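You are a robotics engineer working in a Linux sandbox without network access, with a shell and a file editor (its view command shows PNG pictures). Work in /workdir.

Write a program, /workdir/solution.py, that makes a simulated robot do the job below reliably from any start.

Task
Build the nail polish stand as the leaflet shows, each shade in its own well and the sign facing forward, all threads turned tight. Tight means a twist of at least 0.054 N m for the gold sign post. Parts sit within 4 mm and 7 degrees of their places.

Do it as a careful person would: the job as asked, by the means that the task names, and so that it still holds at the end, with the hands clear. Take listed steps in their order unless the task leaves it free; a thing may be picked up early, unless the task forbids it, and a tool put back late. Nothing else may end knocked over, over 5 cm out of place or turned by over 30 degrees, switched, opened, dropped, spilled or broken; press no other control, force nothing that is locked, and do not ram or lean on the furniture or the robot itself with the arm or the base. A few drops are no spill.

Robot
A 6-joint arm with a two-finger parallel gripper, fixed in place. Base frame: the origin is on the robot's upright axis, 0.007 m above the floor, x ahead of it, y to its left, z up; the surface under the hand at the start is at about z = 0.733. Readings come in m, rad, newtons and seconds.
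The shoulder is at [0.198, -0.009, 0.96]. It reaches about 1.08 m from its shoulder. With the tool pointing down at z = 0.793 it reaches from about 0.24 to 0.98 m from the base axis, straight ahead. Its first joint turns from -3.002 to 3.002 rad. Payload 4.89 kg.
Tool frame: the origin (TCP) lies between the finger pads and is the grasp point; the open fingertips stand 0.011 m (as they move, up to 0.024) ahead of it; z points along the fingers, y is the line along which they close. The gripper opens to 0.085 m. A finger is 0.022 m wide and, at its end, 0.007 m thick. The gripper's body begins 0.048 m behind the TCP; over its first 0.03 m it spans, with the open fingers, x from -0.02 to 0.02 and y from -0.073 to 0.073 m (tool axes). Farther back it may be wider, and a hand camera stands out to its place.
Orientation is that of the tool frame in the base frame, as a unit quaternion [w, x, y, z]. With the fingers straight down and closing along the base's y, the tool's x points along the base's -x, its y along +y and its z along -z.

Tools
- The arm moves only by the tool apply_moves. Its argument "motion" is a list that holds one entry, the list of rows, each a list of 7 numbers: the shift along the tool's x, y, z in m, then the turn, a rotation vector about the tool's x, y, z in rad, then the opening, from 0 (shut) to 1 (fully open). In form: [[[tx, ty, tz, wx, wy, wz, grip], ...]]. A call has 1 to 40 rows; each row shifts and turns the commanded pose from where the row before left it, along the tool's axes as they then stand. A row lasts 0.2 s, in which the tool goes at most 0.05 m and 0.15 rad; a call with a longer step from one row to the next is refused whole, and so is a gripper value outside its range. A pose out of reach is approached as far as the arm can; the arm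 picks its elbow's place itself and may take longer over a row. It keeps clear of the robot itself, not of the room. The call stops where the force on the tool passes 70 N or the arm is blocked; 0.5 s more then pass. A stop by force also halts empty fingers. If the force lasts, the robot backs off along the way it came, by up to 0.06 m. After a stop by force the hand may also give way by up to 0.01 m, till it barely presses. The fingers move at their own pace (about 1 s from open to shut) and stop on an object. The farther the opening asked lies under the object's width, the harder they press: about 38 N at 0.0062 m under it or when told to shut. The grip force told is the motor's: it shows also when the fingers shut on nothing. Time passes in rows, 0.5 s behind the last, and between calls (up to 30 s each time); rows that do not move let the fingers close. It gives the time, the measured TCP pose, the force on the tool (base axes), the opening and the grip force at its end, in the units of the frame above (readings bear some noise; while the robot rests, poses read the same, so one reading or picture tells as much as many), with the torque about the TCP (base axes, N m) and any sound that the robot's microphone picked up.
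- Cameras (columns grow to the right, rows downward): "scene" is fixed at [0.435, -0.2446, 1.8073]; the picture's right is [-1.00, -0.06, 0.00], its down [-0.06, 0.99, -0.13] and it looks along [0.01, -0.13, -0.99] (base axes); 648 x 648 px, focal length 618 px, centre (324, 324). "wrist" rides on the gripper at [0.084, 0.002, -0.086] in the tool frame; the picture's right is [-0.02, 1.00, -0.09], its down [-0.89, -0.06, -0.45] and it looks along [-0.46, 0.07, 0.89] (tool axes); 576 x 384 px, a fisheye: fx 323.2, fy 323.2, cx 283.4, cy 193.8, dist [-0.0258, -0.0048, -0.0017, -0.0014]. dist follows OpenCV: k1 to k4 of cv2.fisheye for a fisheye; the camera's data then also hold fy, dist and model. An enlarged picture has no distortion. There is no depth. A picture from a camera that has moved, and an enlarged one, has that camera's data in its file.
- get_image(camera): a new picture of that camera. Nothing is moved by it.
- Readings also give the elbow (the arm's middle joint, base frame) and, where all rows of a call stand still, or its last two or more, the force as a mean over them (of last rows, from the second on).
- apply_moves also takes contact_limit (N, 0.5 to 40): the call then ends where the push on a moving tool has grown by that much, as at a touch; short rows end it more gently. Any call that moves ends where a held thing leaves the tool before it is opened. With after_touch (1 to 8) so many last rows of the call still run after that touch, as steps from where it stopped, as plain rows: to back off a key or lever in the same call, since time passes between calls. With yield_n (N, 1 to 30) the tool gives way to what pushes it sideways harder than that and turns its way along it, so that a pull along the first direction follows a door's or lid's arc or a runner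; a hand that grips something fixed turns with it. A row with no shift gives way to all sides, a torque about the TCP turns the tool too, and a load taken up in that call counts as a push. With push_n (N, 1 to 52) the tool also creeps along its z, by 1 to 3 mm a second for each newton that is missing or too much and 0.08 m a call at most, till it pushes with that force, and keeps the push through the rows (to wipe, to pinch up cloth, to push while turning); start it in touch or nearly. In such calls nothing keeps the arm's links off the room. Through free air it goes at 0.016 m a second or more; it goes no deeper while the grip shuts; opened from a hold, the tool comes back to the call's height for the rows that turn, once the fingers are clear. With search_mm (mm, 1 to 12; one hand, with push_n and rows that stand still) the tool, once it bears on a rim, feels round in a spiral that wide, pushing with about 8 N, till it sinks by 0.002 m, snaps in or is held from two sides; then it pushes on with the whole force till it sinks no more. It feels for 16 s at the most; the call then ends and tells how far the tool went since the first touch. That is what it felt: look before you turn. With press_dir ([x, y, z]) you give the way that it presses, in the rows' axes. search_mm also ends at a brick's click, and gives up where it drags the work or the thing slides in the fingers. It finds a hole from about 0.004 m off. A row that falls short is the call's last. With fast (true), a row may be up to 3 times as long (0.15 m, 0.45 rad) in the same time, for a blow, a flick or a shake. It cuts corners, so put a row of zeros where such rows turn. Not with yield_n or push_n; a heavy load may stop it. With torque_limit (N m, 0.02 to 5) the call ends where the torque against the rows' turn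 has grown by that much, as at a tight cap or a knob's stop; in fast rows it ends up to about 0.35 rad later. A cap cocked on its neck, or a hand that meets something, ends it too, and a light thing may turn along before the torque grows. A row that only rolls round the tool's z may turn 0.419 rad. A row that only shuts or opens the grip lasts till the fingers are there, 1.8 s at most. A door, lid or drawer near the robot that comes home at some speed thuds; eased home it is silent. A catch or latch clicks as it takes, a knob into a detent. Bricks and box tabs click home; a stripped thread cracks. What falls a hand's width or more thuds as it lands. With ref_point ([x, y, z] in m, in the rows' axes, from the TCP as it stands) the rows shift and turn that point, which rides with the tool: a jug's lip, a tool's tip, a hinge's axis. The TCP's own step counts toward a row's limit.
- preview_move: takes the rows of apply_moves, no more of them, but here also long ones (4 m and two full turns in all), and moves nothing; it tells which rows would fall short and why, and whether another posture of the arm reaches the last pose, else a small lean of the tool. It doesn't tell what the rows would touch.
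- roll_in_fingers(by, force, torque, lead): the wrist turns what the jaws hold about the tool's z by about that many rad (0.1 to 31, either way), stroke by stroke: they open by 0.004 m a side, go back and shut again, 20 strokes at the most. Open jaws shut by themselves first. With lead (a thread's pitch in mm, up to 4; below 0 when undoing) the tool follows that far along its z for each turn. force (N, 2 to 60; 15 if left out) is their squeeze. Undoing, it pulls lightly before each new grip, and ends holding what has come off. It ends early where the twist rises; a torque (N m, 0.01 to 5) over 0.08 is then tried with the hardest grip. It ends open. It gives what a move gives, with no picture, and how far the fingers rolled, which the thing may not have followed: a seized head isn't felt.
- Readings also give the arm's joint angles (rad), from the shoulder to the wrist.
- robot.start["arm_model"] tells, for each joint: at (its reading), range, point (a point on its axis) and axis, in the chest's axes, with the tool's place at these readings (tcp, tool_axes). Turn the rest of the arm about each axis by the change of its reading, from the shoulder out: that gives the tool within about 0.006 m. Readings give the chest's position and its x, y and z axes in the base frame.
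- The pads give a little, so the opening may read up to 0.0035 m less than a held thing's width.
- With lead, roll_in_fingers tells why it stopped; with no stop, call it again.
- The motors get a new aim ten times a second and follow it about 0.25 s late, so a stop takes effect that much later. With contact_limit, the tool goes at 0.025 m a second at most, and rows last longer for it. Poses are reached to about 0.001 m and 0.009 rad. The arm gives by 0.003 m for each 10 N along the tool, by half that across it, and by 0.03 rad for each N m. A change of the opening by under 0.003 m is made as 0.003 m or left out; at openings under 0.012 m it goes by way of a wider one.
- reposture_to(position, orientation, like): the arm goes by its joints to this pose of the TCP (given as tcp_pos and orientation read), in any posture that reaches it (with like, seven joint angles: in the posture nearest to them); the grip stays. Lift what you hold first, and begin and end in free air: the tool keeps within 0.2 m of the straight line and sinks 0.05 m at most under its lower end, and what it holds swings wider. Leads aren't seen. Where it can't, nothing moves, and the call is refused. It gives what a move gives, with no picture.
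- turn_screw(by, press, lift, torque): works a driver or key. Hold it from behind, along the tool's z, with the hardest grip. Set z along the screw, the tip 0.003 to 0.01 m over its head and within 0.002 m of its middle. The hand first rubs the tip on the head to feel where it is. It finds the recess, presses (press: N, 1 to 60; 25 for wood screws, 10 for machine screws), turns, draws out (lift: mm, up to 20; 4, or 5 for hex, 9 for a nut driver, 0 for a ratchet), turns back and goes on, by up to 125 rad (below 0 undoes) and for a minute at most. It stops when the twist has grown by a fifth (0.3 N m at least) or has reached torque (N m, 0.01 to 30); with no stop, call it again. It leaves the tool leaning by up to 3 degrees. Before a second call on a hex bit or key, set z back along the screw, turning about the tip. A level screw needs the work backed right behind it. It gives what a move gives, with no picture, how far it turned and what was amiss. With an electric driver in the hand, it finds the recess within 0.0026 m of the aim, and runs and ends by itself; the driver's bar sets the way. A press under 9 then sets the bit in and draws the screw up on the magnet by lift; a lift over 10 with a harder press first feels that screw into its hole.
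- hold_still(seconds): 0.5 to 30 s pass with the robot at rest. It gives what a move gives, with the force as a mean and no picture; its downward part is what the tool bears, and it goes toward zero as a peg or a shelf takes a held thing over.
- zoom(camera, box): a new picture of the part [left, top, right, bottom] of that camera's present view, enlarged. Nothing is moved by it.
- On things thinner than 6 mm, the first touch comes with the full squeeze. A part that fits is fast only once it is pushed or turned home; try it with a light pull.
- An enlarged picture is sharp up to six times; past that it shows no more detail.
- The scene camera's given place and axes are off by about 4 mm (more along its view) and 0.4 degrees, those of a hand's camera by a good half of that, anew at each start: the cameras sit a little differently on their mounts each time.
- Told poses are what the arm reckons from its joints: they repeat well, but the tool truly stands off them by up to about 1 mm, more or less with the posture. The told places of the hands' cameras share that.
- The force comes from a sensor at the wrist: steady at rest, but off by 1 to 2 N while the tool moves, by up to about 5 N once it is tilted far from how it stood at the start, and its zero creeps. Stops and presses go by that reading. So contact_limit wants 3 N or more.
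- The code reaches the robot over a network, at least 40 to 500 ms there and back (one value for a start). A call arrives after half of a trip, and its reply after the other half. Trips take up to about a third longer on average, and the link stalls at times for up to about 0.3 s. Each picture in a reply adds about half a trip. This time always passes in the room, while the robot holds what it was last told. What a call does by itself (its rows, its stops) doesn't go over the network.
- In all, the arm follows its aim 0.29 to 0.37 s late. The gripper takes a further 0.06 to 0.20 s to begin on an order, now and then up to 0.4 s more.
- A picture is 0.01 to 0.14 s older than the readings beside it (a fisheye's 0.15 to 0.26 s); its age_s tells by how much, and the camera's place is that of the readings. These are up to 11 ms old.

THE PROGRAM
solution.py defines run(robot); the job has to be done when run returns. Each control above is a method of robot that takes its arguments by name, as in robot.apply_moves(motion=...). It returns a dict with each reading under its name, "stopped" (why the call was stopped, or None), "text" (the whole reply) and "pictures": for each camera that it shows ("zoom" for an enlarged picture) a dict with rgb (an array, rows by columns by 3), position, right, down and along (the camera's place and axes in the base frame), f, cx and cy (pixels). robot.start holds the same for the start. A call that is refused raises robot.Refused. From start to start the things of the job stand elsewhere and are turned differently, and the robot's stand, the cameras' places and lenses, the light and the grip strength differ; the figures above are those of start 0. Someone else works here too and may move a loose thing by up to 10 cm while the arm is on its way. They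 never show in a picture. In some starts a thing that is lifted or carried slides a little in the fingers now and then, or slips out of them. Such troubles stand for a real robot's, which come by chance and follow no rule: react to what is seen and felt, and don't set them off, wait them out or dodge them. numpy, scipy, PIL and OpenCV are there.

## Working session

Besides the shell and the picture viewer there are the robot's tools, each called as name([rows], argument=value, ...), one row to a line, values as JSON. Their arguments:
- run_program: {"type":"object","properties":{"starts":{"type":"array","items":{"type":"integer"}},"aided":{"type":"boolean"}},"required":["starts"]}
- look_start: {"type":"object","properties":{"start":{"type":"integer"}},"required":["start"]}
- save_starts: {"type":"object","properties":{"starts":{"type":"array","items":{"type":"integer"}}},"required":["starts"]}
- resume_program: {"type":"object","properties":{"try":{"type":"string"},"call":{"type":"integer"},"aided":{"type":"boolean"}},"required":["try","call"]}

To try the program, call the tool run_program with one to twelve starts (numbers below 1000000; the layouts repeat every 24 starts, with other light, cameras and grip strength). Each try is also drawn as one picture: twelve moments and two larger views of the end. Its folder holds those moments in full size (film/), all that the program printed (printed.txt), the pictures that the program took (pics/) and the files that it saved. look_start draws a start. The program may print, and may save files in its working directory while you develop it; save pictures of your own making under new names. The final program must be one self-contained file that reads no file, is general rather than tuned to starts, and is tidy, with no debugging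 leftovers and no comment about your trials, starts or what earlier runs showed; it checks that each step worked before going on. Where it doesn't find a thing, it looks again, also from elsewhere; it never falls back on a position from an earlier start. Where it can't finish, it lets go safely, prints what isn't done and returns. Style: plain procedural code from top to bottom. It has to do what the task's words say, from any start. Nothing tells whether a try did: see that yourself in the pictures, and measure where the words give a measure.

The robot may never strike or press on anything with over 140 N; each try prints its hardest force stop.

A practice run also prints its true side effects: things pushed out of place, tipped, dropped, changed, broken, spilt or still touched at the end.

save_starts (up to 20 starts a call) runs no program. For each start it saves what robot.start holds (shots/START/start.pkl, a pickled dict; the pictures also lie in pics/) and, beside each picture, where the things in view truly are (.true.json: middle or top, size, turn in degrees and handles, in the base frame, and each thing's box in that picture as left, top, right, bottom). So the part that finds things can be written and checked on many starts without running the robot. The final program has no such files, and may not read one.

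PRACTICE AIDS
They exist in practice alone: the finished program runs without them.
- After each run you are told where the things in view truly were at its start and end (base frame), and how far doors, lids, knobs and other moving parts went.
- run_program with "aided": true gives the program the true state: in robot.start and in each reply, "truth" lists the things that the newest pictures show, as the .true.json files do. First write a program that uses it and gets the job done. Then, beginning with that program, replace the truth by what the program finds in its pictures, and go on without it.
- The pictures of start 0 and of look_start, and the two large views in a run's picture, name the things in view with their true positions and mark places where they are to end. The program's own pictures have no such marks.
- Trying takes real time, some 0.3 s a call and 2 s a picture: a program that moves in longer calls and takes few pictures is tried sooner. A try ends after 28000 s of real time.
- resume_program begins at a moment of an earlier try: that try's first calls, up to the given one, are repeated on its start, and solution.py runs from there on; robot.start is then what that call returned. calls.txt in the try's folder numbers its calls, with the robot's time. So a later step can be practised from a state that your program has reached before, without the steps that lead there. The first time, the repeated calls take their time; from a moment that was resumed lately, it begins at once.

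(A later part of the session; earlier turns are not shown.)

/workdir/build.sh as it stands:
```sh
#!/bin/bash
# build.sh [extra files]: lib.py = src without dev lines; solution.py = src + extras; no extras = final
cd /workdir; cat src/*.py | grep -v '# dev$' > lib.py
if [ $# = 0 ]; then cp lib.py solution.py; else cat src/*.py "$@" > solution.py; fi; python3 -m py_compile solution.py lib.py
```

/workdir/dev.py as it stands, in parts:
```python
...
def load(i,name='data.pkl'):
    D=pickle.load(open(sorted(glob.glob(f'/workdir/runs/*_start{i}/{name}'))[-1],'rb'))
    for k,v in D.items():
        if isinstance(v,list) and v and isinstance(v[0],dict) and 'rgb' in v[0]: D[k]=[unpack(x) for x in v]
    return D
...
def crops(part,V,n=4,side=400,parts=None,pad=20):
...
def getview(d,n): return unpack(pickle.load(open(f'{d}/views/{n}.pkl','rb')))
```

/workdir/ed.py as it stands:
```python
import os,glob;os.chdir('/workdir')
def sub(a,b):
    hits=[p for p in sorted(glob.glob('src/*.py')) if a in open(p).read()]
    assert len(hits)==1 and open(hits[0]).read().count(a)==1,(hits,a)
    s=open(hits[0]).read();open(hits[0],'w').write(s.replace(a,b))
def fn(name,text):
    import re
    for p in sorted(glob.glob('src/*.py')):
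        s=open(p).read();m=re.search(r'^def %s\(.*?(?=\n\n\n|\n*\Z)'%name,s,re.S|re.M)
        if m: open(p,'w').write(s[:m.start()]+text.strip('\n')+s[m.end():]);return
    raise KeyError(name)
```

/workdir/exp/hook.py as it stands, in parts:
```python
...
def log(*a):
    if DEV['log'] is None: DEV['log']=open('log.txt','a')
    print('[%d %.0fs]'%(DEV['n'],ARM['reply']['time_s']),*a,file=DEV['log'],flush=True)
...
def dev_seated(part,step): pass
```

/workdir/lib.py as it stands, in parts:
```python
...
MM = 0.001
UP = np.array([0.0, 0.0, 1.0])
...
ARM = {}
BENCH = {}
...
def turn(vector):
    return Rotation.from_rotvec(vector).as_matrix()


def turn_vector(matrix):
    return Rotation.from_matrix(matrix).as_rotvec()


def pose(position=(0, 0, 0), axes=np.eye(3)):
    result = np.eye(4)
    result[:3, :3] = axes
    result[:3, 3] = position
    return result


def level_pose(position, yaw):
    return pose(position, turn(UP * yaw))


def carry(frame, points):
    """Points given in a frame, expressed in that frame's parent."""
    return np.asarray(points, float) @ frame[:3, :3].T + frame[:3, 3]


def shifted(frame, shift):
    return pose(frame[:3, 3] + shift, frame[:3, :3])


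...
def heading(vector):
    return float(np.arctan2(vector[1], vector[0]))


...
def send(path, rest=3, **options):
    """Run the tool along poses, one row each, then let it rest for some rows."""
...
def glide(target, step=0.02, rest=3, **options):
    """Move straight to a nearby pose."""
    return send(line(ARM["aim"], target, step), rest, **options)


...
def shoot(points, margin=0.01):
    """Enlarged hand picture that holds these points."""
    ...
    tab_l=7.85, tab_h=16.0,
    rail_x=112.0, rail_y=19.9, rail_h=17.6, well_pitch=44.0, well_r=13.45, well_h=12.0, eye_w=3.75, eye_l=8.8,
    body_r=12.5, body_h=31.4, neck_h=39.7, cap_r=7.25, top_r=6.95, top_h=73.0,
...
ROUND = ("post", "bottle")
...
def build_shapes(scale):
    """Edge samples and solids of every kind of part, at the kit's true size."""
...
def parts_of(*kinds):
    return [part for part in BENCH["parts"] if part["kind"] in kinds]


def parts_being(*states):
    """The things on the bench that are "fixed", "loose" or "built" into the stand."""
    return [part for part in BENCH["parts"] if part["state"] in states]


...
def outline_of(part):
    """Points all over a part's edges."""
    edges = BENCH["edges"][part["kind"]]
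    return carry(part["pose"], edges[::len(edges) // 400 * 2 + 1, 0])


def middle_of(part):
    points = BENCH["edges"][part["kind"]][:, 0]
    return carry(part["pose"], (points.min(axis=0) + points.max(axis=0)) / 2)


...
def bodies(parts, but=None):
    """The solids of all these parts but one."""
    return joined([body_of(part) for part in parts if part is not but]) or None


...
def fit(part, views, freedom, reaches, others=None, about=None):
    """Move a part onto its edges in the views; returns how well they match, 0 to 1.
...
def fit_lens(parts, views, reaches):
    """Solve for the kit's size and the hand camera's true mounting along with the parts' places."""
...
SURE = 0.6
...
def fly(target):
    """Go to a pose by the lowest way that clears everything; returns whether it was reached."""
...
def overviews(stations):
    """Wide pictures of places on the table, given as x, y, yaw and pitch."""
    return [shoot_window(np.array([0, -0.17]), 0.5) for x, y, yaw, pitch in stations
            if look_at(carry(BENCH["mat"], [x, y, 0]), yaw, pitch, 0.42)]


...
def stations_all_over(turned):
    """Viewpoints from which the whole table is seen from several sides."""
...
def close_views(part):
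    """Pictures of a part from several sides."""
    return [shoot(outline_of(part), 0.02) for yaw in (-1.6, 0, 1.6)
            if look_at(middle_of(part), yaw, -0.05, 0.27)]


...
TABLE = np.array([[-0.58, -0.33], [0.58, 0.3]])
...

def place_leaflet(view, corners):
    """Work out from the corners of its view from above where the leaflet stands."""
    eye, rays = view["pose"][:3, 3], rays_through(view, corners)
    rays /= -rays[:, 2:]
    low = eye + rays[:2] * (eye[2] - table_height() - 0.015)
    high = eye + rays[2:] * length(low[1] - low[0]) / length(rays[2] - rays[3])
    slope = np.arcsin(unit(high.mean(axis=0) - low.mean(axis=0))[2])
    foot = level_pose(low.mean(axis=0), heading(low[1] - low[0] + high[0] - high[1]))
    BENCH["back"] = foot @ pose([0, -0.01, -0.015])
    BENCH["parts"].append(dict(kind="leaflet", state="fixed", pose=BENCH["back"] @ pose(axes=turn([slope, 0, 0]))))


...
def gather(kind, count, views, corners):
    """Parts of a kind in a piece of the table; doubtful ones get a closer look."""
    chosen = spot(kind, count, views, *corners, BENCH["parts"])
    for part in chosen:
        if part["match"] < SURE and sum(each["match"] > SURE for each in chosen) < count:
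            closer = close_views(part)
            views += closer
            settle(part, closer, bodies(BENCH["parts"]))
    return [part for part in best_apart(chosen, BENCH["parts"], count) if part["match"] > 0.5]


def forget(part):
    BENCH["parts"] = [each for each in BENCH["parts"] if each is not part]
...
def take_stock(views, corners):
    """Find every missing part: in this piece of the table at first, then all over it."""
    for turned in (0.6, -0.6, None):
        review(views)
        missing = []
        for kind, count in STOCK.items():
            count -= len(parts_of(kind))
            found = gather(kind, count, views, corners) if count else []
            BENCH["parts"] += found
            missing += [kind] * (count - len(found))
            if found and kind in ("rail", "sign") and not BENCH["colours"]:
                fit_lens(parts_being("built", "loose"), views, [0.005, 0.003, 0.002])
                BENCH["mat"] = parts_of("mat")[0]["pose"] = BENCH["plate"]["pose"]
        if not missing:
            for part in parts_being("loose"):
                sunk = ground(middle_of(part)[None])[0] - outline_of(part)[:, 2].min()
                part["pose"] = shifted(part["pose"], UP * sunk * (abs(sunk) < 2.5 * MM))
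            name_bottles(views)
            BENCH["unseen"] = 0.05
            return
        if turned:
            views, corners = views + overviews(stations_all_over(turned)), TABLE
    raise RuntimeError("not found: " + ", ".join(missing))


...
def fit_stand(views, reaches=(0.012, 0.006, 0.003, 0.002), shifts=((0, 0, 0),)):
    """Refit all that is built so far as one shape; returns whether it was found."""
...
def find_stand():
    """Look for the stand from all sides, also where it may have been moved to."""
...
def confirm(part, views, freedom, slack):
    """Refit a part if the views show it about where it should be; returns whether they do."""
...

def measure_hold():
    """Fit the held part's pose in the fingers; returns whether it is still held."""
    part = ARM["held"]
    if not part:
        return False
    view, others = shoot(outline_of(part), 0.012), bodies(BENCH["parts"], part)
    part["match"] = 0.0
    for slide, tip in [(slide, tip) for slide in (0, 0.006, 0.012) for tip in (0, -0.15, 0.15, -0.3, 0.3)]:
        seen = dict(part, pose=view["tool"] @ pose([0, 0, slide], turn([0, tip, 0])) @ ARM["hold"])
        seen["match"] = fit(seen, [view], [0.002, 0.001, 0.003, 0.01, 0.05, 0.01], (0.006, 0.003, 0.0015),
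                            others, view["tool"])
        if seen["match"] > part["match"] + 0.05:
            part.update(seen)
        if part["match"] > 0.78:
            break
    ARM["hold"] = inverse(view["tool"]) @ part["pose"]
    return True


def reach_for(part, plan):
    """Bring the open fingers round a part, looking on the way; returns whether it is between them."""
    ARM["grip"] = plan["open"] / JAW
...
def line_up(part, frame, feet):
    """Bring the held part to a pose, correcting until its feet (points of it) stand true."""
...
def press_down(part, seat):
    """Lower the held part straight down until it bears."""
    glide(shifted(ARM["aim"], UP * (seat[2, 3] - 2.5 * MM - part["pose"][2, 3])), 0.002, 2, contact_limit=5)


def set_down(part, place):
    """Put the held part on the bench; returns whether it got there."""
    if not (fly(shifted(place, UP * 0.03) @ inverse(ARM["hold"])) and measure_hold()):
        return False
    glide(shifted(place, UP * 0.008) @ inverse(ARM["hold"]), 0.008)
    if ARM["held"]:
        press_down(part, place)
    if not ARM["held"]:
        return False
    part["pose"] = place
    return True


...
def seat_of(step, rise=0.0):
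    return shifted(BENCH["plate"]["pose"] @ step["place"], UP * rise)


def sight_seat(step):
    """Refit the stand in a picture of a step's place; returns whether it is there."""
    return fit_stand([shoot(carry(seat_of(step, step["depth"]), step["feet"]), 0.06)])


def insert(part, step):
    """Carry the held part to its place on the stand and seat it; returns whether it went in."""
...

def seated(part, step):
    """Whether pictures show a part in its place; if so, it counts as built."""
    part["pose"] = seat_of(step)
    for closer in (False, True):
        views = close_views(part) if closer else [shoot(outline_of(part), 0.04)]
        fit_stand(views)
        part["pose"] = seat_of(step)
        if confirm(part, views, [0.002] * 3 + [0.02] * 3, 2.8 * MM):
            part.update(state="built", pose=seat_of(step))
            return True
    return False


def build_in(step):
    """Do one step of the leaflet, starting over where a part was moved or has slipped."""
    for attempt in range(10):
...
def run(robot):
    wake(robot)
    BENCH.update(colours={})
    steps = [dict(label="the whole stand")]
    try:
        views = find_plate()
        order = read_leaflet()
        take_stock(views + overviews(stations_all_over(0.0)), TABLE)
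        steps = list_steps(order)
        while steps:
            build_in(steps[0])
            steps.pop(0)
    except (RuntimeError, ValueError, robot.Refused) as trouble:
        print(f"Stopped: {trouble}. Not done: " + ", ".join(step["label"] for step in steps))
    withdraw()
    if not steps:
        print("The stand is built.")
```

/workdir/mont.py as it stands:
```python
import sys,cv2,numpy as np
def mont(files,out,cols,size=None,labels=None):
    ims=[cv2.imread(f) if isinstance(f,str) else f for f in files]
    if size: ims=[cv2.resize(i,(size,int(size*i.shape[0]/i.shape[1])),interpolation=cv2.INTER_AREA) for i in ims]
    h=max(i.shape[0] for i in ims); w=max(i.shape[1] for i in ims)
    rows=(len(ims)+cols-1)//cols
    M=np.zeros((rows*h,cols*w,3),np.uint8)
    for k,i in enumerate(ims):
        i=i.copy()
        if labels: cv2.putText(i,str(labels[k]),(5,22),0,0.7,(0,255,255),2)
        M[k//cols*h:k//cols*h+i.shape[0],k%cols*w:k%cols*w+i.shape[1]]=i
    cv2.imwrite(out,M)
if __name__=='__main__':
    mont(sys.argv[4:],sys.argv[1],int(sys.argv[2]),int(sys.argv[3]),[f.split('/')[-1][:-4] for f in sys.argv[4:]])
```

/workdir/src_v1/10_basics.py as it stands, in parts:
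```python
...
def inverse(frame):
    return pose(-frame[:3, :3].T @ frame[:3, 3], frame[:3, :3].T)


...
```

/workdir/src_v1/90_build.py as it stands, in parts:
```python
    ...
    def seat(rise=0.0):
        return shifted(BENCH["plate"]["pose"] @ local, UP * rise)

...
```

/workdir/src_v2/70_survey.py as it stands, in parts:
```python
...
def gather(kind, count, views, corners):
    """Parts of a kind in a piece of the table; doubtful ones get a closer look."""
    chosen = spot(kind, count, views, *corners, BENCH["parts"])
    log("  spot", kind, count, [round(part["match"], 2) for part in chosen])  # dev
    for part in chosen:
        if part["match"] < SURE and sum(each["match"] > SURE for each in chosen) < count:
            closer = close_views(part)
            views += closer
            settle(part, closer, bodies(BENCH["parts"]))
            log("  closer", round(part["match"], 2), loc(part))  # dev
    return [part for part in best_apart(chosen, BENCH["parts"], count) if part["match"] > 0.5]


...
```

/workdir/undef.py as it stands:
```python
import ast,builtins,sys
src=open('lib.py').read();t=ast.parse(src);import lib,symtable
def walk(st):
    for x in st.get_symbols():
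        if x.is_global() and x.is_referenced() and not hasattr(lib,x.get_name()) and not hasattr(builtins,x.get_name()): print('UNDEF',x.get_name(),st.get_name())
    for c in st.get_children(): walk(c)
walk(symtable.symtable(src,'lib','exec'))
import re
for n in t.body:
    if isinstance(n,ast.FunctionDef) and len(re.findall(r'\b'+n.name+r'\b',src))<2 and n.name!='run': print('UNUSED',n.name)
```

```bash
cd /workdir && ./lg 4 | grep -v miss | tr -s ' ' | cut -c1-420
```

```text
[78 167s] glance side 78 0.79 [-0.01 0.37 -0. -0. 0. -0.3 ]
[80 176s] glance side 80 0.9 [-0.17 0.28 -0. 0. 0. 0.2 ]
[81 178s] shut 0.0061 0.005680538393722607 [-0.3, 0.5, 0.6]
[83 181s] hold 83 0.88 [-0.02 -0.4 -0.03 -1.8 -1.3 1.1 ] 0.0061
[85 190s] stand 85 0.9 [-0.45 -0. -0.11 -0. -0. -0.5 ]
[87 192s] stand 87 0.91 [-0.2 -0.11 -0.05 -0. -0. -0.6 ]
[91 201s] pressed [-0.24 -0.03 0.19 3.5 -1.1 -2.3 ] [-0.6, 0.6, 0.8] True
[92 201s] hold 92 0.86 [-0.33 -0.12 0.04 -0.9 8.5 -1.3 ] 0.0061
[92 201s] total hold change [-0.33 -0.12 0.04 -0.9 8.5 -1.3 ] [ 0.32 -0.19 0.28 -5.6 -2.1 0.4 ]
[94 204s] hold 94 0.8 [ 0.32 0.07 -0.15 -3.8 20.8 0.2 ] 0.0061
[95 204s] stand 95 0.91 [-0.07 0.67 -0.07 -0. -0. -1.1 ]
[97 208s] pressed [-0.26 2.07 11.17 1.2 3.7 0.5 ] [-0.4, -0.4, 0.8] True
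[98 208s] apply_moves {'push_n': 8, 'search_mm': 4, 'press_dir': [0.17800774851140175, 0.0034762294311424663, 0.9840229455144038]} wrist_force: [-0.6, 0.2, 0.1]|mean force: [-0.32, 0.36, 6.34]|ft_torque: [-0.03, -0.06, 0.01]|grip_width: 0.0061|the tool went since the first touch: [0.0001, 0.003, -0.0104]|stopped in row 2: it sank and bears again, or is held from two sides; the commanded pose is now the measured one
[98 217s] SEARCH (0, 2) [ 0.28 -3.02 0.79 -26.6 -6.5 1. ] [-0.6, 0.2, 0.1]
[99 218s] after [ 0.37 -2.91 0.79 -26.6 -6.5 1. ] [-0.5, 0.2, 0.0]
[100 218s] hold 100 0.82 [ -0.49 -0.08 0.33 0.6 -14.8 -0.7 ] 0.0061
[100 218s] total hold change [-0.49 -0.13 0.24 -4.2 14.6 -1.8 ] [ 0.76 -1.24 0.33 -13. -7.8 1.7 ]
[102 221s] hold 102 0.77 [ 0.46 0.06 -0.34 -0.9 20.3 0.5 ] 0.0061
[103 221s] stand 103 0.91 [ 0.76 0.48 -0.06 -0. -0. -1.3 ]
[108 230s] pressed [ 1.58 0.04 13.79 -5.5 0.5 -6.8 ] [-0.5, 0.0, 0.6] True
[109 230s] apply_moves {'push_n': 8, 'search_mm': 4, 'press_dir': [0.17685544776156703, 0.007025435715963688, 0.9842117627066119]} wrist_force: [-0.1, 0.0, 0.4]|mean force: [-0.45, -0.07, 6.19]|ft_torque: [-0.06, -0.01, 0.01]|grip_width: 0.0061|the tool went since the first touch: [0.0021, 0.0012, -0.0129]|stopped in row 2: it sank and bears again, or is held from two sides; the commanded pose is now the measured one
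[109 240s] SEARCH (2, 0) [ -0.53 -2.68 0.66 -26.8 0.3 -2.6 ] [-0.1, 0.0, 0.4]
[110 242s] after [ -0.58 -2.66 0.78 -29.6 0.3 -5.4 ] [0.0, 0.0, -0.5]
[111 242s] hold 111 0.85 [ -0.57 -0.07 0.35 0.7 -14.4 -1. ] 0.0061
[111 242s] total hold change [-0.59 -0.14 0.25 -4.4 20.4 -2.3 ] [ -0.31 -1.34 0.38 -15.8 -1.1 -3.7 ]
[113 244s] hold 113 0.88 [-0.09 0.02 0.04 -0.8 2.1 0.1 ] 0.0061
[114 244s] stand 114 0.91 [ 0.29 0.25 -0.08 -0. -0. -4.6 ]
[116 248s] pressed [-1.1 -2.08 10.05 0.2 -7.3 0.9 ] [-0.7, -0.4, -0.9] True
[117 248s] apply_moves {'push_n': 8, 'search_mm': 4, 'press_dir': [0.1703632864236755, 0.014753134090663575, 0.9852708742642442]} wrist_force: [-0.3, 0.8, 6.1]|mean force: [-0.5, 0.43, 6.75]|ft_torque: [-0.37, 0.1, 0.17]|grip_width: 0.0061|the tool went since the first touch: [0.0, 0.0002, -0.0003]
[117 266s] SEARCH (-2, -2) [ -1.92 -1.12 -0.03 12.7 -1. -14.1 ] [-0.3, 0.8, 6.1]
[118 268s] after [ -2. -1.22 -0.02 11.2 0.3 -14. ] [-0.7, 0.9, 6.0]
[119 268s] hold 119 0.88 [-0.15 -0.06 -0.29 1.8 18.7 -1.7 ] 0.0061
[119 268s] total hold change [-0.82 -0.17 0.02 -3.4 41.3 -3.9 ] [ -1.79 -2.28 0.42 -6.4 -3. -12.8 ]
[121 270s] hold 121 0.89 [-0.22 0.03 0.05 -1.8 6.8 1.1 ] 0.0061
[122 270s] stand 122 0.91 [-1.62 -2.06 -0.09 -0. -0. -6. ]
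[125 276s] pressed [ 1.93 -3.07 12.57 -4.6 1.7 1.1 ] [-0.1, 0.5, 0.1] True
[126 276s] apply_moves {'push_n': 8, 'search_mm': 4, 'press_dir': [0.19078212234666686, 0.0057069524873717414, 0.9816158171536399]} wrist_force: [-0.1, 0.5, 0.8]|mean force: [-0.46, -0.74, 5.42]|ft_torque: [-0.06, -0.03, 0.01]|grip_width: 0.0061|the tool went since the first touch: [0.0023, -0.0009, -0.012]|stopped in row 2: it sank and bears again, or is held from two sides; the commanded pose is now the measured on
[126 281s] SEARCH (1.5, -3) [ -0.45 -2.84 0.52 -11.5 -1. 9.3 ] [-0.1, 0.5, 0.8]
[127 283s] after [ -0.36 -2.73 0.52 -11.5 -1. 9.3 ] [0.3, 0.3, 0.0]
[128 283s] hold 128 0.88 [-0.02 -0.04 0.01 1.5 2.1 0.3 ] 0.0061
[128 283s] total hold change [-1.05 -0.18 0.08 -3.8 50.1 -2.5 ] [ 0.03 -3.05 0.44 -13.1 -4. 9.8 ]
[130 286s] hold 130 0.89 [-0.03 0.01 0.02 -2.1 0.2 0.6 ] 0.0061
[131 286s] stand 131 0.89 [ 0.26 -0.44 -0.21 -0. 0. 1.7 ]
[134 291s] pressed [-1.31 2.36 11.74 -0.9 -0.2 -0.3 ] [0.0, -0.3, 0.0] True
[135 291s] apply_moves {'push_n': 8, 'search_mm': 4, 'press_dir': [0.19661208887839593, 0.008275202503368786, 0.9804464327694817]} wrist_force: [0.0, 0.2, 0.9]|mean force: [-0.37, 0.53, 6.31]|ft_torque: [-0.07, -0.02, 0.03]|grip_width: 0.0061|the tool went since the first touch: [-0.0002, 0.0022, -0.0111]|stopped in row 2: it sank and bears again, or is held from two sides; the commanded pose is now the measured one
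[135 300s] SEARCH (-1.5, 1.5) [ -0.73 -0.7 1.02 -13.7 0.3 1.2 ] [0.0, 0.2, 0.9]
[136 301s] after [ -0.58 -0.49 1.12 -13.5 -2.6 1. ] [-0.3, 0.3, -0.4]
[137 301s] hold 137 0.88 [ 0.02 -0.03 -0.02 1.8 2.2 -0.3 ] 0.0061
[137 301s] total hold change [-1.06 -0.2 0.09 -4.1 52.5 -2.2 ] [ -0.38 -0.98 1.1 -16.3 -4.1 0.2 ]
[139 304s] hold 139 0.89 [-0. 0. 0.02 -1.8 -0.5 0.8 ] 0.0061
[141 314s] hold 141 0.89 [ 0.37 0.03 -0.16 2.7 -13.9 -0.3 ] 0.0061
[143 318s] pressed [-0.28 0.23 -0.05 -1.3 -1.7 -3.8 ] [-0.4, -0.8, 1.0] True
```

```bash
cd /workdir && export OMP_NUM_THREADS=1 OPENBLAS_NUM_THREADS=1 && grep -E 'sign' runs/020_start4/log.txt | tr -s ' ' | cut -c1-150 | head -8; sed -n '/STEP sign 0/,/STEP sign 1/p' runs/020_start4/log.txt | tr -s ' ' | cut -c1-120 | head -8; cat tmp/t2.py; cat > tmp/u2.py <<'E'
import sys;sys.path.insert(0,'/workdir')
from dev import *
import lib
from lib import *
d='runs/020_start4'
a,b,_=pickle.load(open(d+'/state_76.pkl','rb'));ARM.update(a);BENCH.update(b);build_shapes(BENCH['scale'])
ns=sorted(int(os.path.basename(f)[:-4]) for f in glob.glob(d+'/views/*.pkl'))
V=[getview(d,n) for n in ns if n<=76]
for v in V: v['pose']=v['told']@ARM['lens']
s=parts_of('sign')[0]
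mont(crops(s,V,6,400)+crops(s,[getview(d,691),getview(d,693)],2,400),'tmp/a.png',4,400)
E
python3 tmp/u2.py
```

```text
[76 162s] spot sign 1 [0.61, 0.34, 0.34]
[76 162s] found sign 0.61 [-261.5 172.8 -22.1] [ 0.5454 -0.7073 0.7807] [-0.07 -0.06 1. ]
[689 1529s] STEP sign 0 [-268.1 155. -22.4] True cost 0.00 total 0.06 spare 0.016 
[691 1537s] glance sign 691 0.58 [-0.64 0.01 -0.05 0.2 0.2 -2.9 ]
[693 1542s] glance sign 693 0.55 [ 2.21 0.63 0.2 0.6 0.4 -7.7 ]
[716 1582s] glance sign 716 0.78 [ -0.12 -2.99 1.23 -31. -2.4 5.3 ]
[722 1599s] glance sign 718 0.91 [-0.16 0.52 1.56 59.2 -3.1 0.7 ]
[722 1599s] FIND AGAIN sign [ 0. 72.9 155.7]
[689 1529s] STEP sign 0 [-268.1 155. -22.4] True cost 0.00 total 0.06 spare 0.016 
[691 1537s] glance sign 691 0.58 [-0.64 0.01 -0.05 0.2 0.2 -2.9 ]
[693 1542s] glance sign 693 0.55 [ 2.21 0.63 0.2 0.6 0.4 -7.7 ]
[694 1544s] shut 0.0049 0.004683952710613378 [0.1, -0.8, 1.0]
[696 1548s] hold 696 0.78 [ -1.8 0.76 -0.13 -1.5 -17.9 -8. ] 0.0049
[698 1554s] hold 698 0.86 [-0.51 -0.15 0.93 -0.9 27.3 2.4 ] 0.0049
[699 1554s] stand 699 0.8 [-0.11 0.07 -0.25 0. -0. -0.7 ]
[701 1557s] hold 701 0.92 [-0.27 -0.03 0.82 -1.6 8.1 -0.2 ] 0.0049
import sys;sys.path.insert(0,'/workdir')
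from dev import *
import lib
from lib import *
lib.overviews=lambda s:[];lib.close_views=lambda p:[]
for i in map(int,sys.argv[1:]):
    D=load(i);fake(D);D,known=loadcal(i);t=time.time()
    plate=dict(kind='plate',name='plate',state='built',pose=known[0]['pose'])
    BENCH.update(plate=plate,parts=[plate,dict(kind='mat',state='fixed',pose=plate['pose'])],colours={},unseen=.2)
    v=D['leaf'][0];m,order,c=read_key(v);place_leaflet(v,c)
    _spot=lib.spot
    def sp(*a):
        r=_spot(*a);print('  ',a[0],[round(p['match'],2) for p in r]);return r
    lib.spot=sp
    try: take_stock(D['cal']+D['survey'],TABLE)
    except RuntimeError as e: print(e)
    lib.spot=_spot
    print(i,'yaw %.1f'%np.degrees(heading(BENCH['back'][:3,0])),'slope %.1f'%np.degrees(np.arcsin(parts_of('leaflet')[0]['pose'][2,1])),'%.0fs'%(time.time()-t),flush=True)
    BENCH['order']=order
    pickle.dump(({k:v for k,v in ARM.items() if k!='robot'},{k:v for k,v in BENCH.items() if k not in('edges','solids')}),open(f'data/bench{i}.pkl','wb'))
```

View /workdir/tmp/a.png

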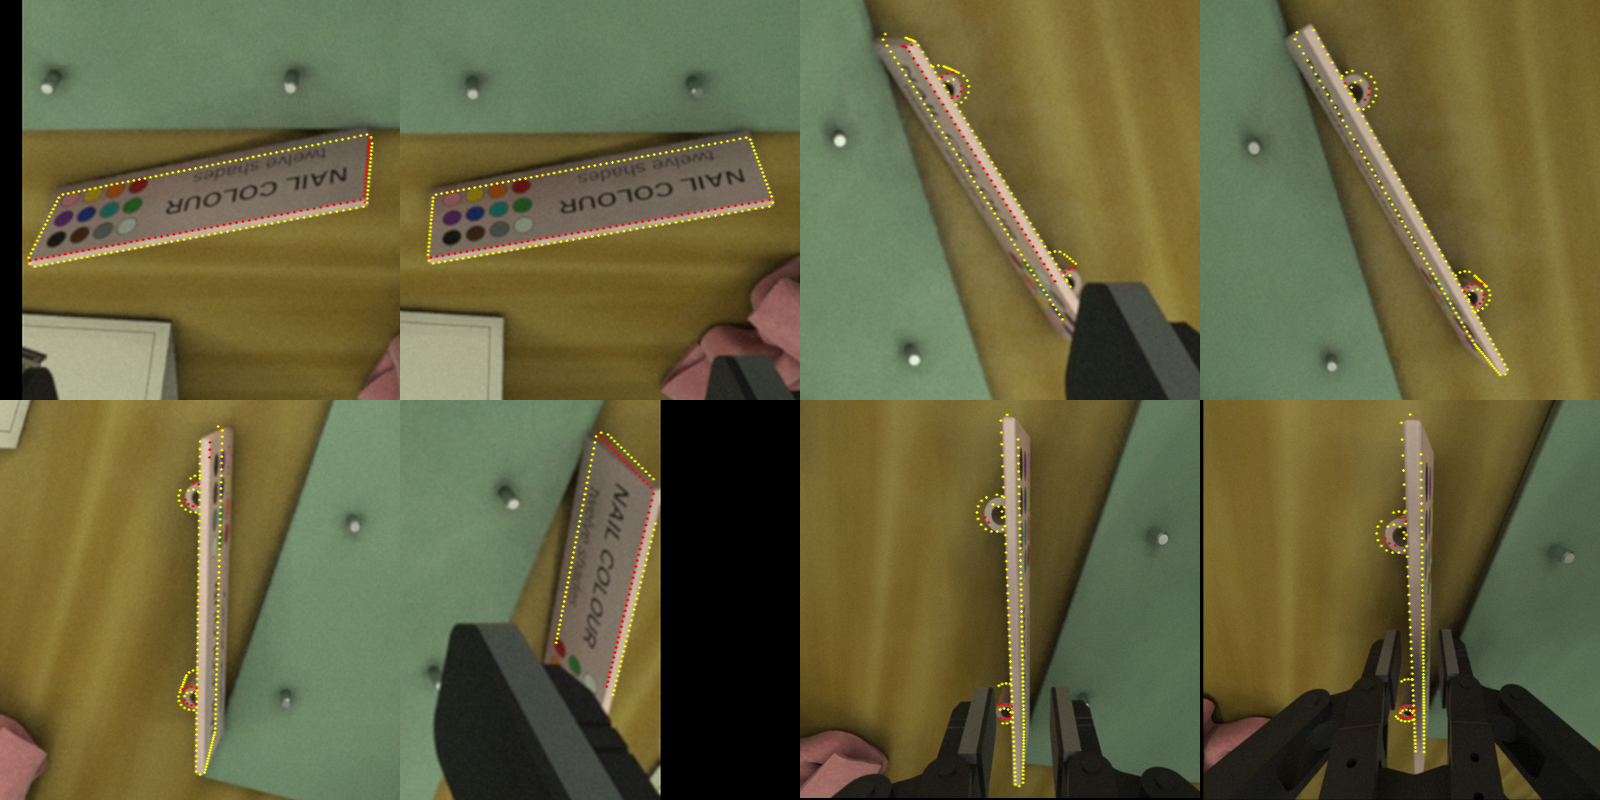

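```bash
cd /workdir && export OMP_NUM_THREADS=1 OPENBLAS_NUM_THREADS=1 && cat > tmp/e.py <<'E'
import sys;sys.path.insert(0,'/workdir')
from ed import *
sub("well_r=13.45, well_h=12.0","well_r=13.45, well_h=13.2")
fn("settle",'''
def settle(part, views, others, leans=1):
    """Fit a loose part, letting it lean only where the pictures clearly say so.

    leans is the number of first guesses at how it may lean."""
    middle, first = pose(middle_of(part)), part["pose"]
    part["match"] = fit(part, views, [0.01, 0.01, 0.002, 0, 0, 0.1], [0.008, 0.004, 0.0025], others, middle)
    for lean in 0.1 * np.array([[0, 0], [1, 0], [-1, 0], [0, 1], [0, -1]])[:leans] @ first[:3, :2].T:
        if part["match"] < 0.8:
            leaning = dict(part, pose=middle @ pose(axes=turn(lean)) @ inverse(middle) @ first)
            leaning["match"] = fit(leaning, views, [0.01] * 3 + [0.1] * 3,
                                   [0.014, 0.01, 0.006, 0.004, 0.0025][2 * lean.any():], others, middle)
            if leaning["match"] > part["match"] + 0.08:
                part.update(leaning)
    if part["kind"] in ROUND and abs(part["pose"][2, 2]) < 0.7:
        part["pose"] = part["pose"] @ level_pose([0, 0, 0], heading(part["pose"][2]) - np.pi / 2)
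    return part["match"]
''')
sub('''    for part in chosen:
        if part["match"] < SURE and sum(each["match"] > SURE for each in chosen) < count:
            closer = close_views(part)
            views += closer
            settle(part, closer, bodies(BENCH["parts"]))''','''    for part in chosen:
        settle(part, views, bodies(BENCH["parts"]), 5)
    log("  spot+", kind, count, [round(part["match"], 2) for part in chosen])  # dev
    for part in chosen:
        if part["match"] < SURE and sum(each["match"] > SURE for each in chosen) < count:
            closer = close_views(part)
            views += closer
            settle(part, closer, bodies(BENCH["parts"]), 5)''')
E
python3 tmp/e.py; ./build.sh exp/hook.py; cat > tmp/u3.py <<'E'
# offline redo of a run's survey: u3.py rundir [prelens]
import sys;sys.path.insert(0,'/workdir')
from dev import *
import lib
from lib import *
lib.overviews=lambda s:[];lib.close_views=lambda p:[]
d=sys.argv[1];n0=min(int(f.split('_')[-1][:-4]) for f in glob.glob(d+'/state_*.pkl'))
a,b,_=pickle.load(open(d+f'/state_{n0}.pkl','rb'));ARM.update(a);BENCH.update(b)
ns=sorted(int(os.path.basename(f)[:-4]) for f in glob.glob(d+'/views/*.pkl'))
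V=[getview(d,n) for n in ns if n<=n0]
def six(F): return np.r_[(F[:3,3]*1000).round(2),(turn_vector(F[:3,:3])*1000).round(1)]
print('final',BENCH['scale'],six(ARM['lens']))
v=V[20];ARM['lens']=inverse(v['told'])@v['pose'];build_shapes(v['scale']);BENCH.update(parts=v['parts'],plate=v['parts'][0],mat=v['parts'][0]['pose'],colours={})
for v in V: v['pose']=v['told']@ARM['lens']
print('first',BENCH['scale'],six(ARM['lens']))
if len(sys.argv)>2:
    fit_lens(parts_of(*sys.argv[2:]),V,[.008,.005,.003,.002]);print('pre',BENCH['scale'],six(ARM['lens']),six(inverse(BENCH['plate']['pose'])@parts_of('mat')[0]['pose']));BENCH["mat"] = parts_of("mat")[0]["pose"] = BENCH["plate"]["pose"]
_spot=lib.spot;_g=lib.gather
def sp(*a):
    r=_spot(*a);print('  ',a[0],[round(p['match'],2) for p in r],end=' -> ');sp.r=r;return r
def g(*a):
    r=_g(*a);print([round(p['match'],2) for p in sp.r]);return r
lib.spot=sp;lib.gather=g;t=time.time()
take_stock(V,TABLE);print(time.time()-t,parts_of('sign')[0]['pose'][2,:3],BENCH['scale'],six(ARM['lens']))
E
for s in 0 4; do (python3 tmp/u3.py runs/020_start$s plate;python3 tmp/u3.py runs/020_start$s plate mat) > tmp/o$s.txt & done; wait; cat tmp/o0.txt tmp/o4.txt
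```

```text
final 0.9781013529371363 [-0.04  0.94 -6.92  1.6   1.6  -0.9 ]
first 0.9657676621893138 [-0.28  0.4  -2.26  2.7   2.1  -0.4 ]
pre 0.9777831467860071 [-0.07  0.32 -6.51  0.5   1.6  -0.8 ] [ 0.07 -0.29  0.27  0.   -0.    0.  ]
   rail [0.83, 0.82, 0.81] -> [0.83, 0.82, 0.81]
   post [0.9, 0.89, 0.41, 0.4] -> [0.89, 0.88, 0.42, 0.4]
   side [0.79, 0.76, 0.37, 0.33] -> [0.79, 0.76, 0.37, 0.34]
   bottle [0.83, 0.81, 0.8, 0.8, 0.78, 0.77, 0.74, 0.72, 0.72, 0.72, 0.66, 0.61, 0.35] -> [0.83, 0.8, 0.81, 0.8, 0.77, 0.78, 0.75, 0.73, 0.73, 0.72, 0.66, 0.61, 0.35]
   sign [0.75, 0.42] -> [0.75, 0.43]
59.807222843170166 [ 0. -0.  1.] 0.9781130750433384 [-0.03  0.94 -6.94  1.6   1.6  -0.9 ]
final 0.9781013529371363 [-0.04  0.94 -6.92  1.6   1.6  -0.9 ]
first 0.9657676621893138 [-0.28  0.4  -2.26  2.7   2.1  -0.4 ]
pre 0.9775824158746083 [-0.19  0.99 -6.81  1.9   1.8  -0.6 ] [ 0.03 -0.21 -0.98  0.   -0.    0.5 ]
   rail [0.83, 0.82, 0.81] -> [0.83, 0.82, 0.81]
   post [0.9, 0.89, 0.41, 0.4] -> [0.89, 0.88, 0.42, 0.4]
   side [0.79, 0.76, 0.37, 0.32] -> [0.79, 0.76, 0.38, 0.35]
   bottle [0.83, 0.81, 0.8, 0.8, 0.79, 0.77, 0.74, 0.72, 0.72, 0.72, 0.66, 0.61, 0.35] -> [0.83, 0.8, 0.81, 0.8, 0.78, 0.78, 0.75, 0.72, 0.73, 0.72, 0.66, 0.61, 0.33]
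   sign [0.75, 0.42] -> [0.75, 0.43]
59.779051303863525 [ 0. -0.  1.] 0.9781053534696086 [-0.03  0.93 -6.93  1.6   1.6  -0.9 ]
final 0.9965856831092292 [ 2.85 -1.24  1.31  5.8  -1.6  -2.4 ]
first 0.9885385659873286 [ 1.96 -1.74  3.93  6.   -0.2   2.4 ]
pre 0.9968047185889305 [ 2.93 -1.    1.23  6.4  -1.8  -2.6 ] [-0.07 -0.27 -0.08 -0.   -0.   -4.7 ]
   rail [0.86, 0.85, 0.84] -> [0.86, 0.85, 0.84]
   post [0.88, 0.85, 0.4, 0.39] -> [0.86, 0.83, 0.43, 0.38]
   side [0.82, 0.76, 0.38, 0.36] -> [0.82, 0.76, 0.41, 0.36]
   bottle [0.87, 0.82, 0.81, 0.81, 0.79, 0.78, 0.75, 0.74, 0.73, 0.72, 0.64, 0.61, 0.34, 0.33] -> [0.86, 0.81, 0.81, 0.81, 0.81, 0.78, 0.75, 0.73, 0.74, 0.73, 0.64, 0.6, 0.33, 0.34]
   sign [0.61, 0.4, 0.34] -> [0.8, 0.41, 0.43]
56.77394652366638 [-0.0703 -0.1662  0.9836] 0.9965774767932777 [ 2.89 -1.27  1.31  5.7  -1.7  -2.4 ]
final 0.9965856831092292 [ 2.85 -1.24  1.31  5.8  -1.6  -2.4 ]
first 0.9885385659873286 [ 1.96 -1.74  3.93  6.   -0.2   2.4 ]
pre 0.9964565042061442 [ 2.98 -1.    1.18  6.6  -2.1  -2.4 ] [ 0.24 -0.38 -1.07  0.    0.    0.6 ]
   rail [0.85, 0.84, 0.84] -> [0.85, 0.84, 0.84]
   post [0.88, 0.85, 0.4, 0.39] -> [0.86, 0.83, 0.43, 0.39]
   side [0.82, 0.76, 0.38, 0.36] -> [0.82, 0.76, 0.41, 0.36]
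   bottle [0.87, 0.82, 0.81, 0.81, 0.79, 0.78, 0.75, 0.74, 0.73, 0.72, 0.64, 0.61, 0.35, 0.33] -> [0.86, 0.81, 0.81, 0.81, 0.81, 0.78, 0.75, 0.72, 0.74, 0.72, 0.64, 0.0, 0.0, 0.0]
   sign [0.6, 0.4, 0.34] -> [0.8, 0.39, 0.42]
   bottle [0.61, 0.34, 0.33] -> [0.0, 0.0, 0.0]
   bottle [0.61, 0.34, 0.33] -> [0.0, 0.0, 0.0]Traceback (most recent call last):
  File "/workdir/tmp/u3.py", line 24, in <module>
    take_stock(V,TABLE);print(time.time()-t,parts_of('sign')[0]['pose'][2,:3],BENCH['scale'],six(ARM['lens']))
    ~~~~~~~~~~^^^^^^^^^
  File "/workdir/lib.py", line 1232, in take_stock
    raise RuntimeError("not found: " + ", ".join(missing))
RuntimeError: not found: bottle
```

```bash
cd /workdir && export OMP_NUM_THREADS=1 OPENBLAS_NUM_THREADS=1 && cat > tmp/e.py <<'E'
import sys;sys.path.insert(0,'/workdir')
from ed import *
sub('''            settle(part, closer, bodies(BENCH["parts"]), 5)''','''            settle(part, closer if len(closer) > 1 else views, bodies(BENCH["parts"]), 5)''')
sub('''    log("  spot", kind, count, [round(part["match"], 2) for part in chosen])  # dev\n''','')
sub('"  spot+"','"  spot"')
sub('''if part["match"] > 0.5]\n\n\ndef forget''','''if part["match"] > 0.53]\n\n\ndef forget''')
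sub('''        take_stock(views + overviews(stations_all_over(0.0)), TABLE)
''','''        views += overviews(stations_all_over(0.0))
        calibrate(views)
        take_stock(views, TABLE)
''')
sub('''                fit_lens(parts_being("built", "loose"), views, [0.005, 0.003, 0.002])
                BENCH["mat"] = parts_of("mat")[0]["pose"] = BENCH["plate"]["pose"]
''','''                calibrate(views)
''')
sub('''def place_leaflet(''','''def calibrate(views):
    """Refine the camera's mounting and the kit's size on all the parts found so far."""
    fit_lens(parts_being("built", "loose"), views, [0.006, 0.004, 0.003, 0.002])
    BENCH["mat"] = parts_of("mat")[0]["pose"] = BENCH["plate"]["pose"]


def place_leaflet(''')
fn("measure_hold",'''
def measure_hold():
    """Fit the held part's pose in the fingers; returns whether it is still held."""
    part = ARM["held"]
    if not part:
        return False
    view, others = shoot(outline_of(part), 0.012), bodies(BENCH["parts"], part)
    guesses = [(0, 0, (0.0015, 0.0015))]
    guesses += product((0, 0.006, 0.012), (0, -0.15, 0.15, -0.3, 0.3), [(0.006, 0.003, 0.0015)])
    part["match"] = 0.0
    for slide, tip, reaches in guesses:
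        seen = dict(part, pose=view["tool"] @ pose([0, 0, slide], turn([0, tip, 0])) @ ARM["hold"])
        seen["match"] = fit(seen, [view], [0.002, 0.001, 0.003, 0.01, 0.05, 0.01], reaches, others, view["tool"])
        if seen["match"] > part["match"] + 0.07:
            part.update(seen)
        if part["match"] > 0.78:
            break
    log("  hold", view["n"], round(part["match"], 2), six(inverse(view["tool"]) @ part["pose"] @ inverse(ARM["hold"])), ARM["width"])  # dev
    ARM["hold"] = inverse(view["tool"]) @ part["pose"]
    return True
''')
sub('''def set_down(part, place):''','''def feel_in():
    """Let the held part feel its way from the rim that it bears on into the hole."""
    ARM["trust"] = 0
    send([], 2, push_n=8, search_mm=4, press_dir=(-ARM["tool"][2, :3]).tolist())
    send([])


def set_down(part, place):''')
fn("insert",'''
def gaps_under(part, step):
    """How far each foot of a part stands above its seat."""
    return carry(part["pose"], step["feet"])[:, 2] - seat_of(step)[2, 3]


def insert(part, step):
    """Carry the held part to its place on the stand and seat it; returns whether it went in."""
    depth = step["depth"]
    home = 0.65 * depth if part["kind"] == "post" else 3 * MM
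    if not (fly(seat_of(step, depth + 0.045) @ inverse(ARM["hold"])) and measure_hold()):
        return False
    if not sight_seat(step):
        find_stand()
        if not (ARM["held"] and fly(seat_of(step, depth + 0.045) @ inverse(ARM["hold"])) and measure_hold()):
            return False
    glide(seat_of(step, depth + 0.012) @ inverse(ARM["hold"]))
    for attempt in range(8):
        if not measure_hold():
            return False
        sight_seat(step)
        aside = 0.7 * MM * np.sqrt(max(0, attempt - 1)) * turn(UP * 2.4 * attempt)[0]
        line_up(part, shifted(seat_of(step, depth + 2.5 * MM), aside), step["feet"])
        if ARM["held"]:
            press_down(part, seat_of(step))
        if ARM["held"] and gaps_under(part, step).min() > home and part["kind"] not in ("rail", "sign"):
            feel_in()
        if not measure_hold():
            return False
        log("    gaps", (gaps_under(part, step) / MM).round(1))  # dev
        if gaps_under(part, step).max() < home:
            dev_seated(part, step)  # dev
            return True
        glide(shifted(ARM["aim"], UP * (depth + 4 * MM - gaps_under(part, step).min())), 0.004)
    return False
''')
fn("seated",'''
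def seated(part, step):
    """Whether pictures show a part in its place; if so, it counts as built."""
    part["pose"] = seat_of(step)
    for closer in (False, True):
        views = close_views(part) if closer else [shoot(outline_of(part), 0.04)]
        fit_stand(views)
        part["pose"] = seat_of(step)
        if confirm(part, views, [0.002] * 3 + [0.03] * 3, 6 * MM):
            misses = carry(part["pose"], step["feet"]) - carry(seat_of(step), step["feet"])
            if np.linalg.norm(misses, axis=1).max() < 2.8 * MM:
                part.update(state="built", pose=seat_of(step))
                return True
    return False
''')
E
python3 tmp/e.py; ./build.sh exp/hook.py; python3 undef.py
```

```text
(no output)
```

run_program(starts=[1,17])

```text
start 1: the program ran to its end; ended at 1502 s after 535 calls; force stops 0; side effects: none; picture: runs/022_start1/film.png
truly, at the start (base frame, m): pink stepped side middle [0.217, -0.574, 0.811], turned -97.0 degrees; pink stepped side middle [0.215, -0.607, 0.811], turned -106.0 degrees; cream bottle rail middle [0.212, -0.363, 0.771], turned 4.0 degrees; cream bottle rail middle [0.196, -0.44, 0.771], turned 177.0 degrees; cream bottle rail middle [0.167, -0.505, 0.771], turned -14.0 degrees; red nail polish middle [0.76, -0.525, 0.797], turned 54.0 degrees; orange nail polish middle [0.863, -0.62, 0.761], turned -99.0 degrees; yellow nail polish middle [0.488, -0.358, 0.784], turned -159.0 degrees; pink nail polish middle [0.711, -0.59, 0.797], turned 113.0 degrees; green nail polish middle [0.357, -0.395, 0.797], turned 10.0 degrees; teal nail polish middle [0.799, -0.469, 0.797], turned -169.0 degrees; blue nail polish middle [0.453, -0.45, 0.797], turned 5.0 degrees; purple nail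 polish middle [0.526, -0.407, 0.797], turned 80.0 degrees; white nail polish middle [0.374, -0.371, 0.797], turned -119.0 degrees; grey nail polish middle [0.576, -0.423, 0.797], turned 65.0 degrees; brown nail polish middle [0.671, -0.416, 0.797], turned -119.0 degrees
truly, at the end (base frame, m): pink stepped side middle [0.529, -0.559, 0.815], turned 171.0 degrees; pink stepped side middle [0.346, -0.529, 0.815], turned 171.0 degrees; cream bottle rail middle [0.444, -0.501, 0.797], turned 171.0 degrees; cream bottle rail middle [0.438, -0.544, 0.827], turned 171.0 degrees; cream bottle rail middle [0.43, -0.587, 0.858], turned -9.0 degrees; red nail polish middle [0.506, -0.511, 0.827], turned 5.0 degrees; orange nail polish middle [0.464, -0.505, 0.827], turned -20.0 degrees; yellow nail polish middle [0.423, -0.499, 0.827], turned 151.0 degrees; pink nail polish middle [0.383, -0.491, 0.827], turned 67.0 degrees; green nail polish middle [0.499, -0.554, 0.857], turned -25.0 degrees; teal nail polish middle [0.458, -0.548, 0.857], turned 135.0 degrees; blue nail polish middle [0.417, -0.542, 0.857], turned -13.0 degrees; purple nail polish middle [0.376, -0.535, 0.857], turned 42.0 degrees; white nail polish middle [0.492, -0.597, 0.888], turned -93.0 degrees; grey nail polish middle [0.451, -0.59, 0.888], turned 69.0 degrees; brown nail polish middle [0.41, -0.585, 0.888], turned -36.0 degrees
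The stand is built.

start 17: the program ran to its end; ended at 1496 s after 578 calls; force stops 0; side effects: none; picture: runs/022_start17/film.png
truly, at the start (base frame, m): pink stepped side middle [0.233, -0.691, 0.807], turned -85.0 degrees; pink stepped side middle [0.244, -0.732, 0.807], turned -85.0 degrees; cream bottle rail middle [0.195, -0.453, 0.765], turned -10.0 degrees; cream bottle rail middle [0.174, -0.536, 0.765], turned -172.0 degrees; cream bottle rail middle [0.208, -0.619, 0.765], turned -7.0 degrees; red nail polish middle [0.673, -0.514, 0.792], turned -99.0 degrees; orange nail polish middle [0.622, -0.565, 0.792], turned 22.0 degrees; yellow nail polish middle [0.744, -0.413, 0.792], turned 155.0 degrees; pink nail polish middle [0.69, -0.598, 0.792], turned 100.0 degrees; green nail polish middle [0.607, -0.529, 0.792], turned -92.0 degrees; teal nail polish middle [0.512, -0.491, 0.792], turned -77.0 degrees; blue nail polish middle [0.821, -0.594, 0.792], turned -84.0 degrees; purple nail polish middle [0.385, -0.504, 0.792], turned -76.0 degrees; white nail polish middle [0.595, -0.445, 0.792], turned -8.0 degrees; grey nail polish middle [0.407, -0.449, 0.792], turned 67.0 degrees; brown nail polish middle [0.754, -0.487, 0.792], turned 61.0 degrees
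truly, at the end (base frame, m): pink stepped side middle [0.554, -0.593, 0.811], turned -176.0 degrees; pink stepped side middle [0.361, -0.606, 0.811], turned -176.0 degrees; cream bottle rail middle [0.455, -0.555, 0.792], turned 4.0 degrees; cream bottle rail middle [0.457, -0.6, 0.824], turned 4.0 degrees; cream bottle rail middle [0.461, -0.646, 0.855], turned -176.0 degrees; red nail polish middle [0.519, -0.55, 0.823], turned -138.0 degrees; orange nail polish middle [0.476, -0.553, 0.823], turned -44.0 degrees; yellow nail polish middle [0.433, -0.556, 0.823], turned 112.0 degrees; pink nail polish middle [0.39, -0.559, 0.823], turned 60.0 degrees; green nail polish middle [0.522, -0.596, 0.855], turned -119.0 degrees; teal nail polish middle [0.479, -0.599, 0.855], turned -108.0 degrees; blue nail polish middle [0.436, -0.603, 0.855], turned -132.0 degrees; purple nail polish middle [0.393, -0.605, 0.855], turned -91.0 degrees; white nail polish middle [0.525, -0.642, 0.886], turned -36.0 degrees; grey nail polish middle [0.482, -0.644, 0.886], turned 112.0 degrees; brown nail polish middle [0.438, -0.648, 0.886], turned -35.0 degrees
The stand is built.
```

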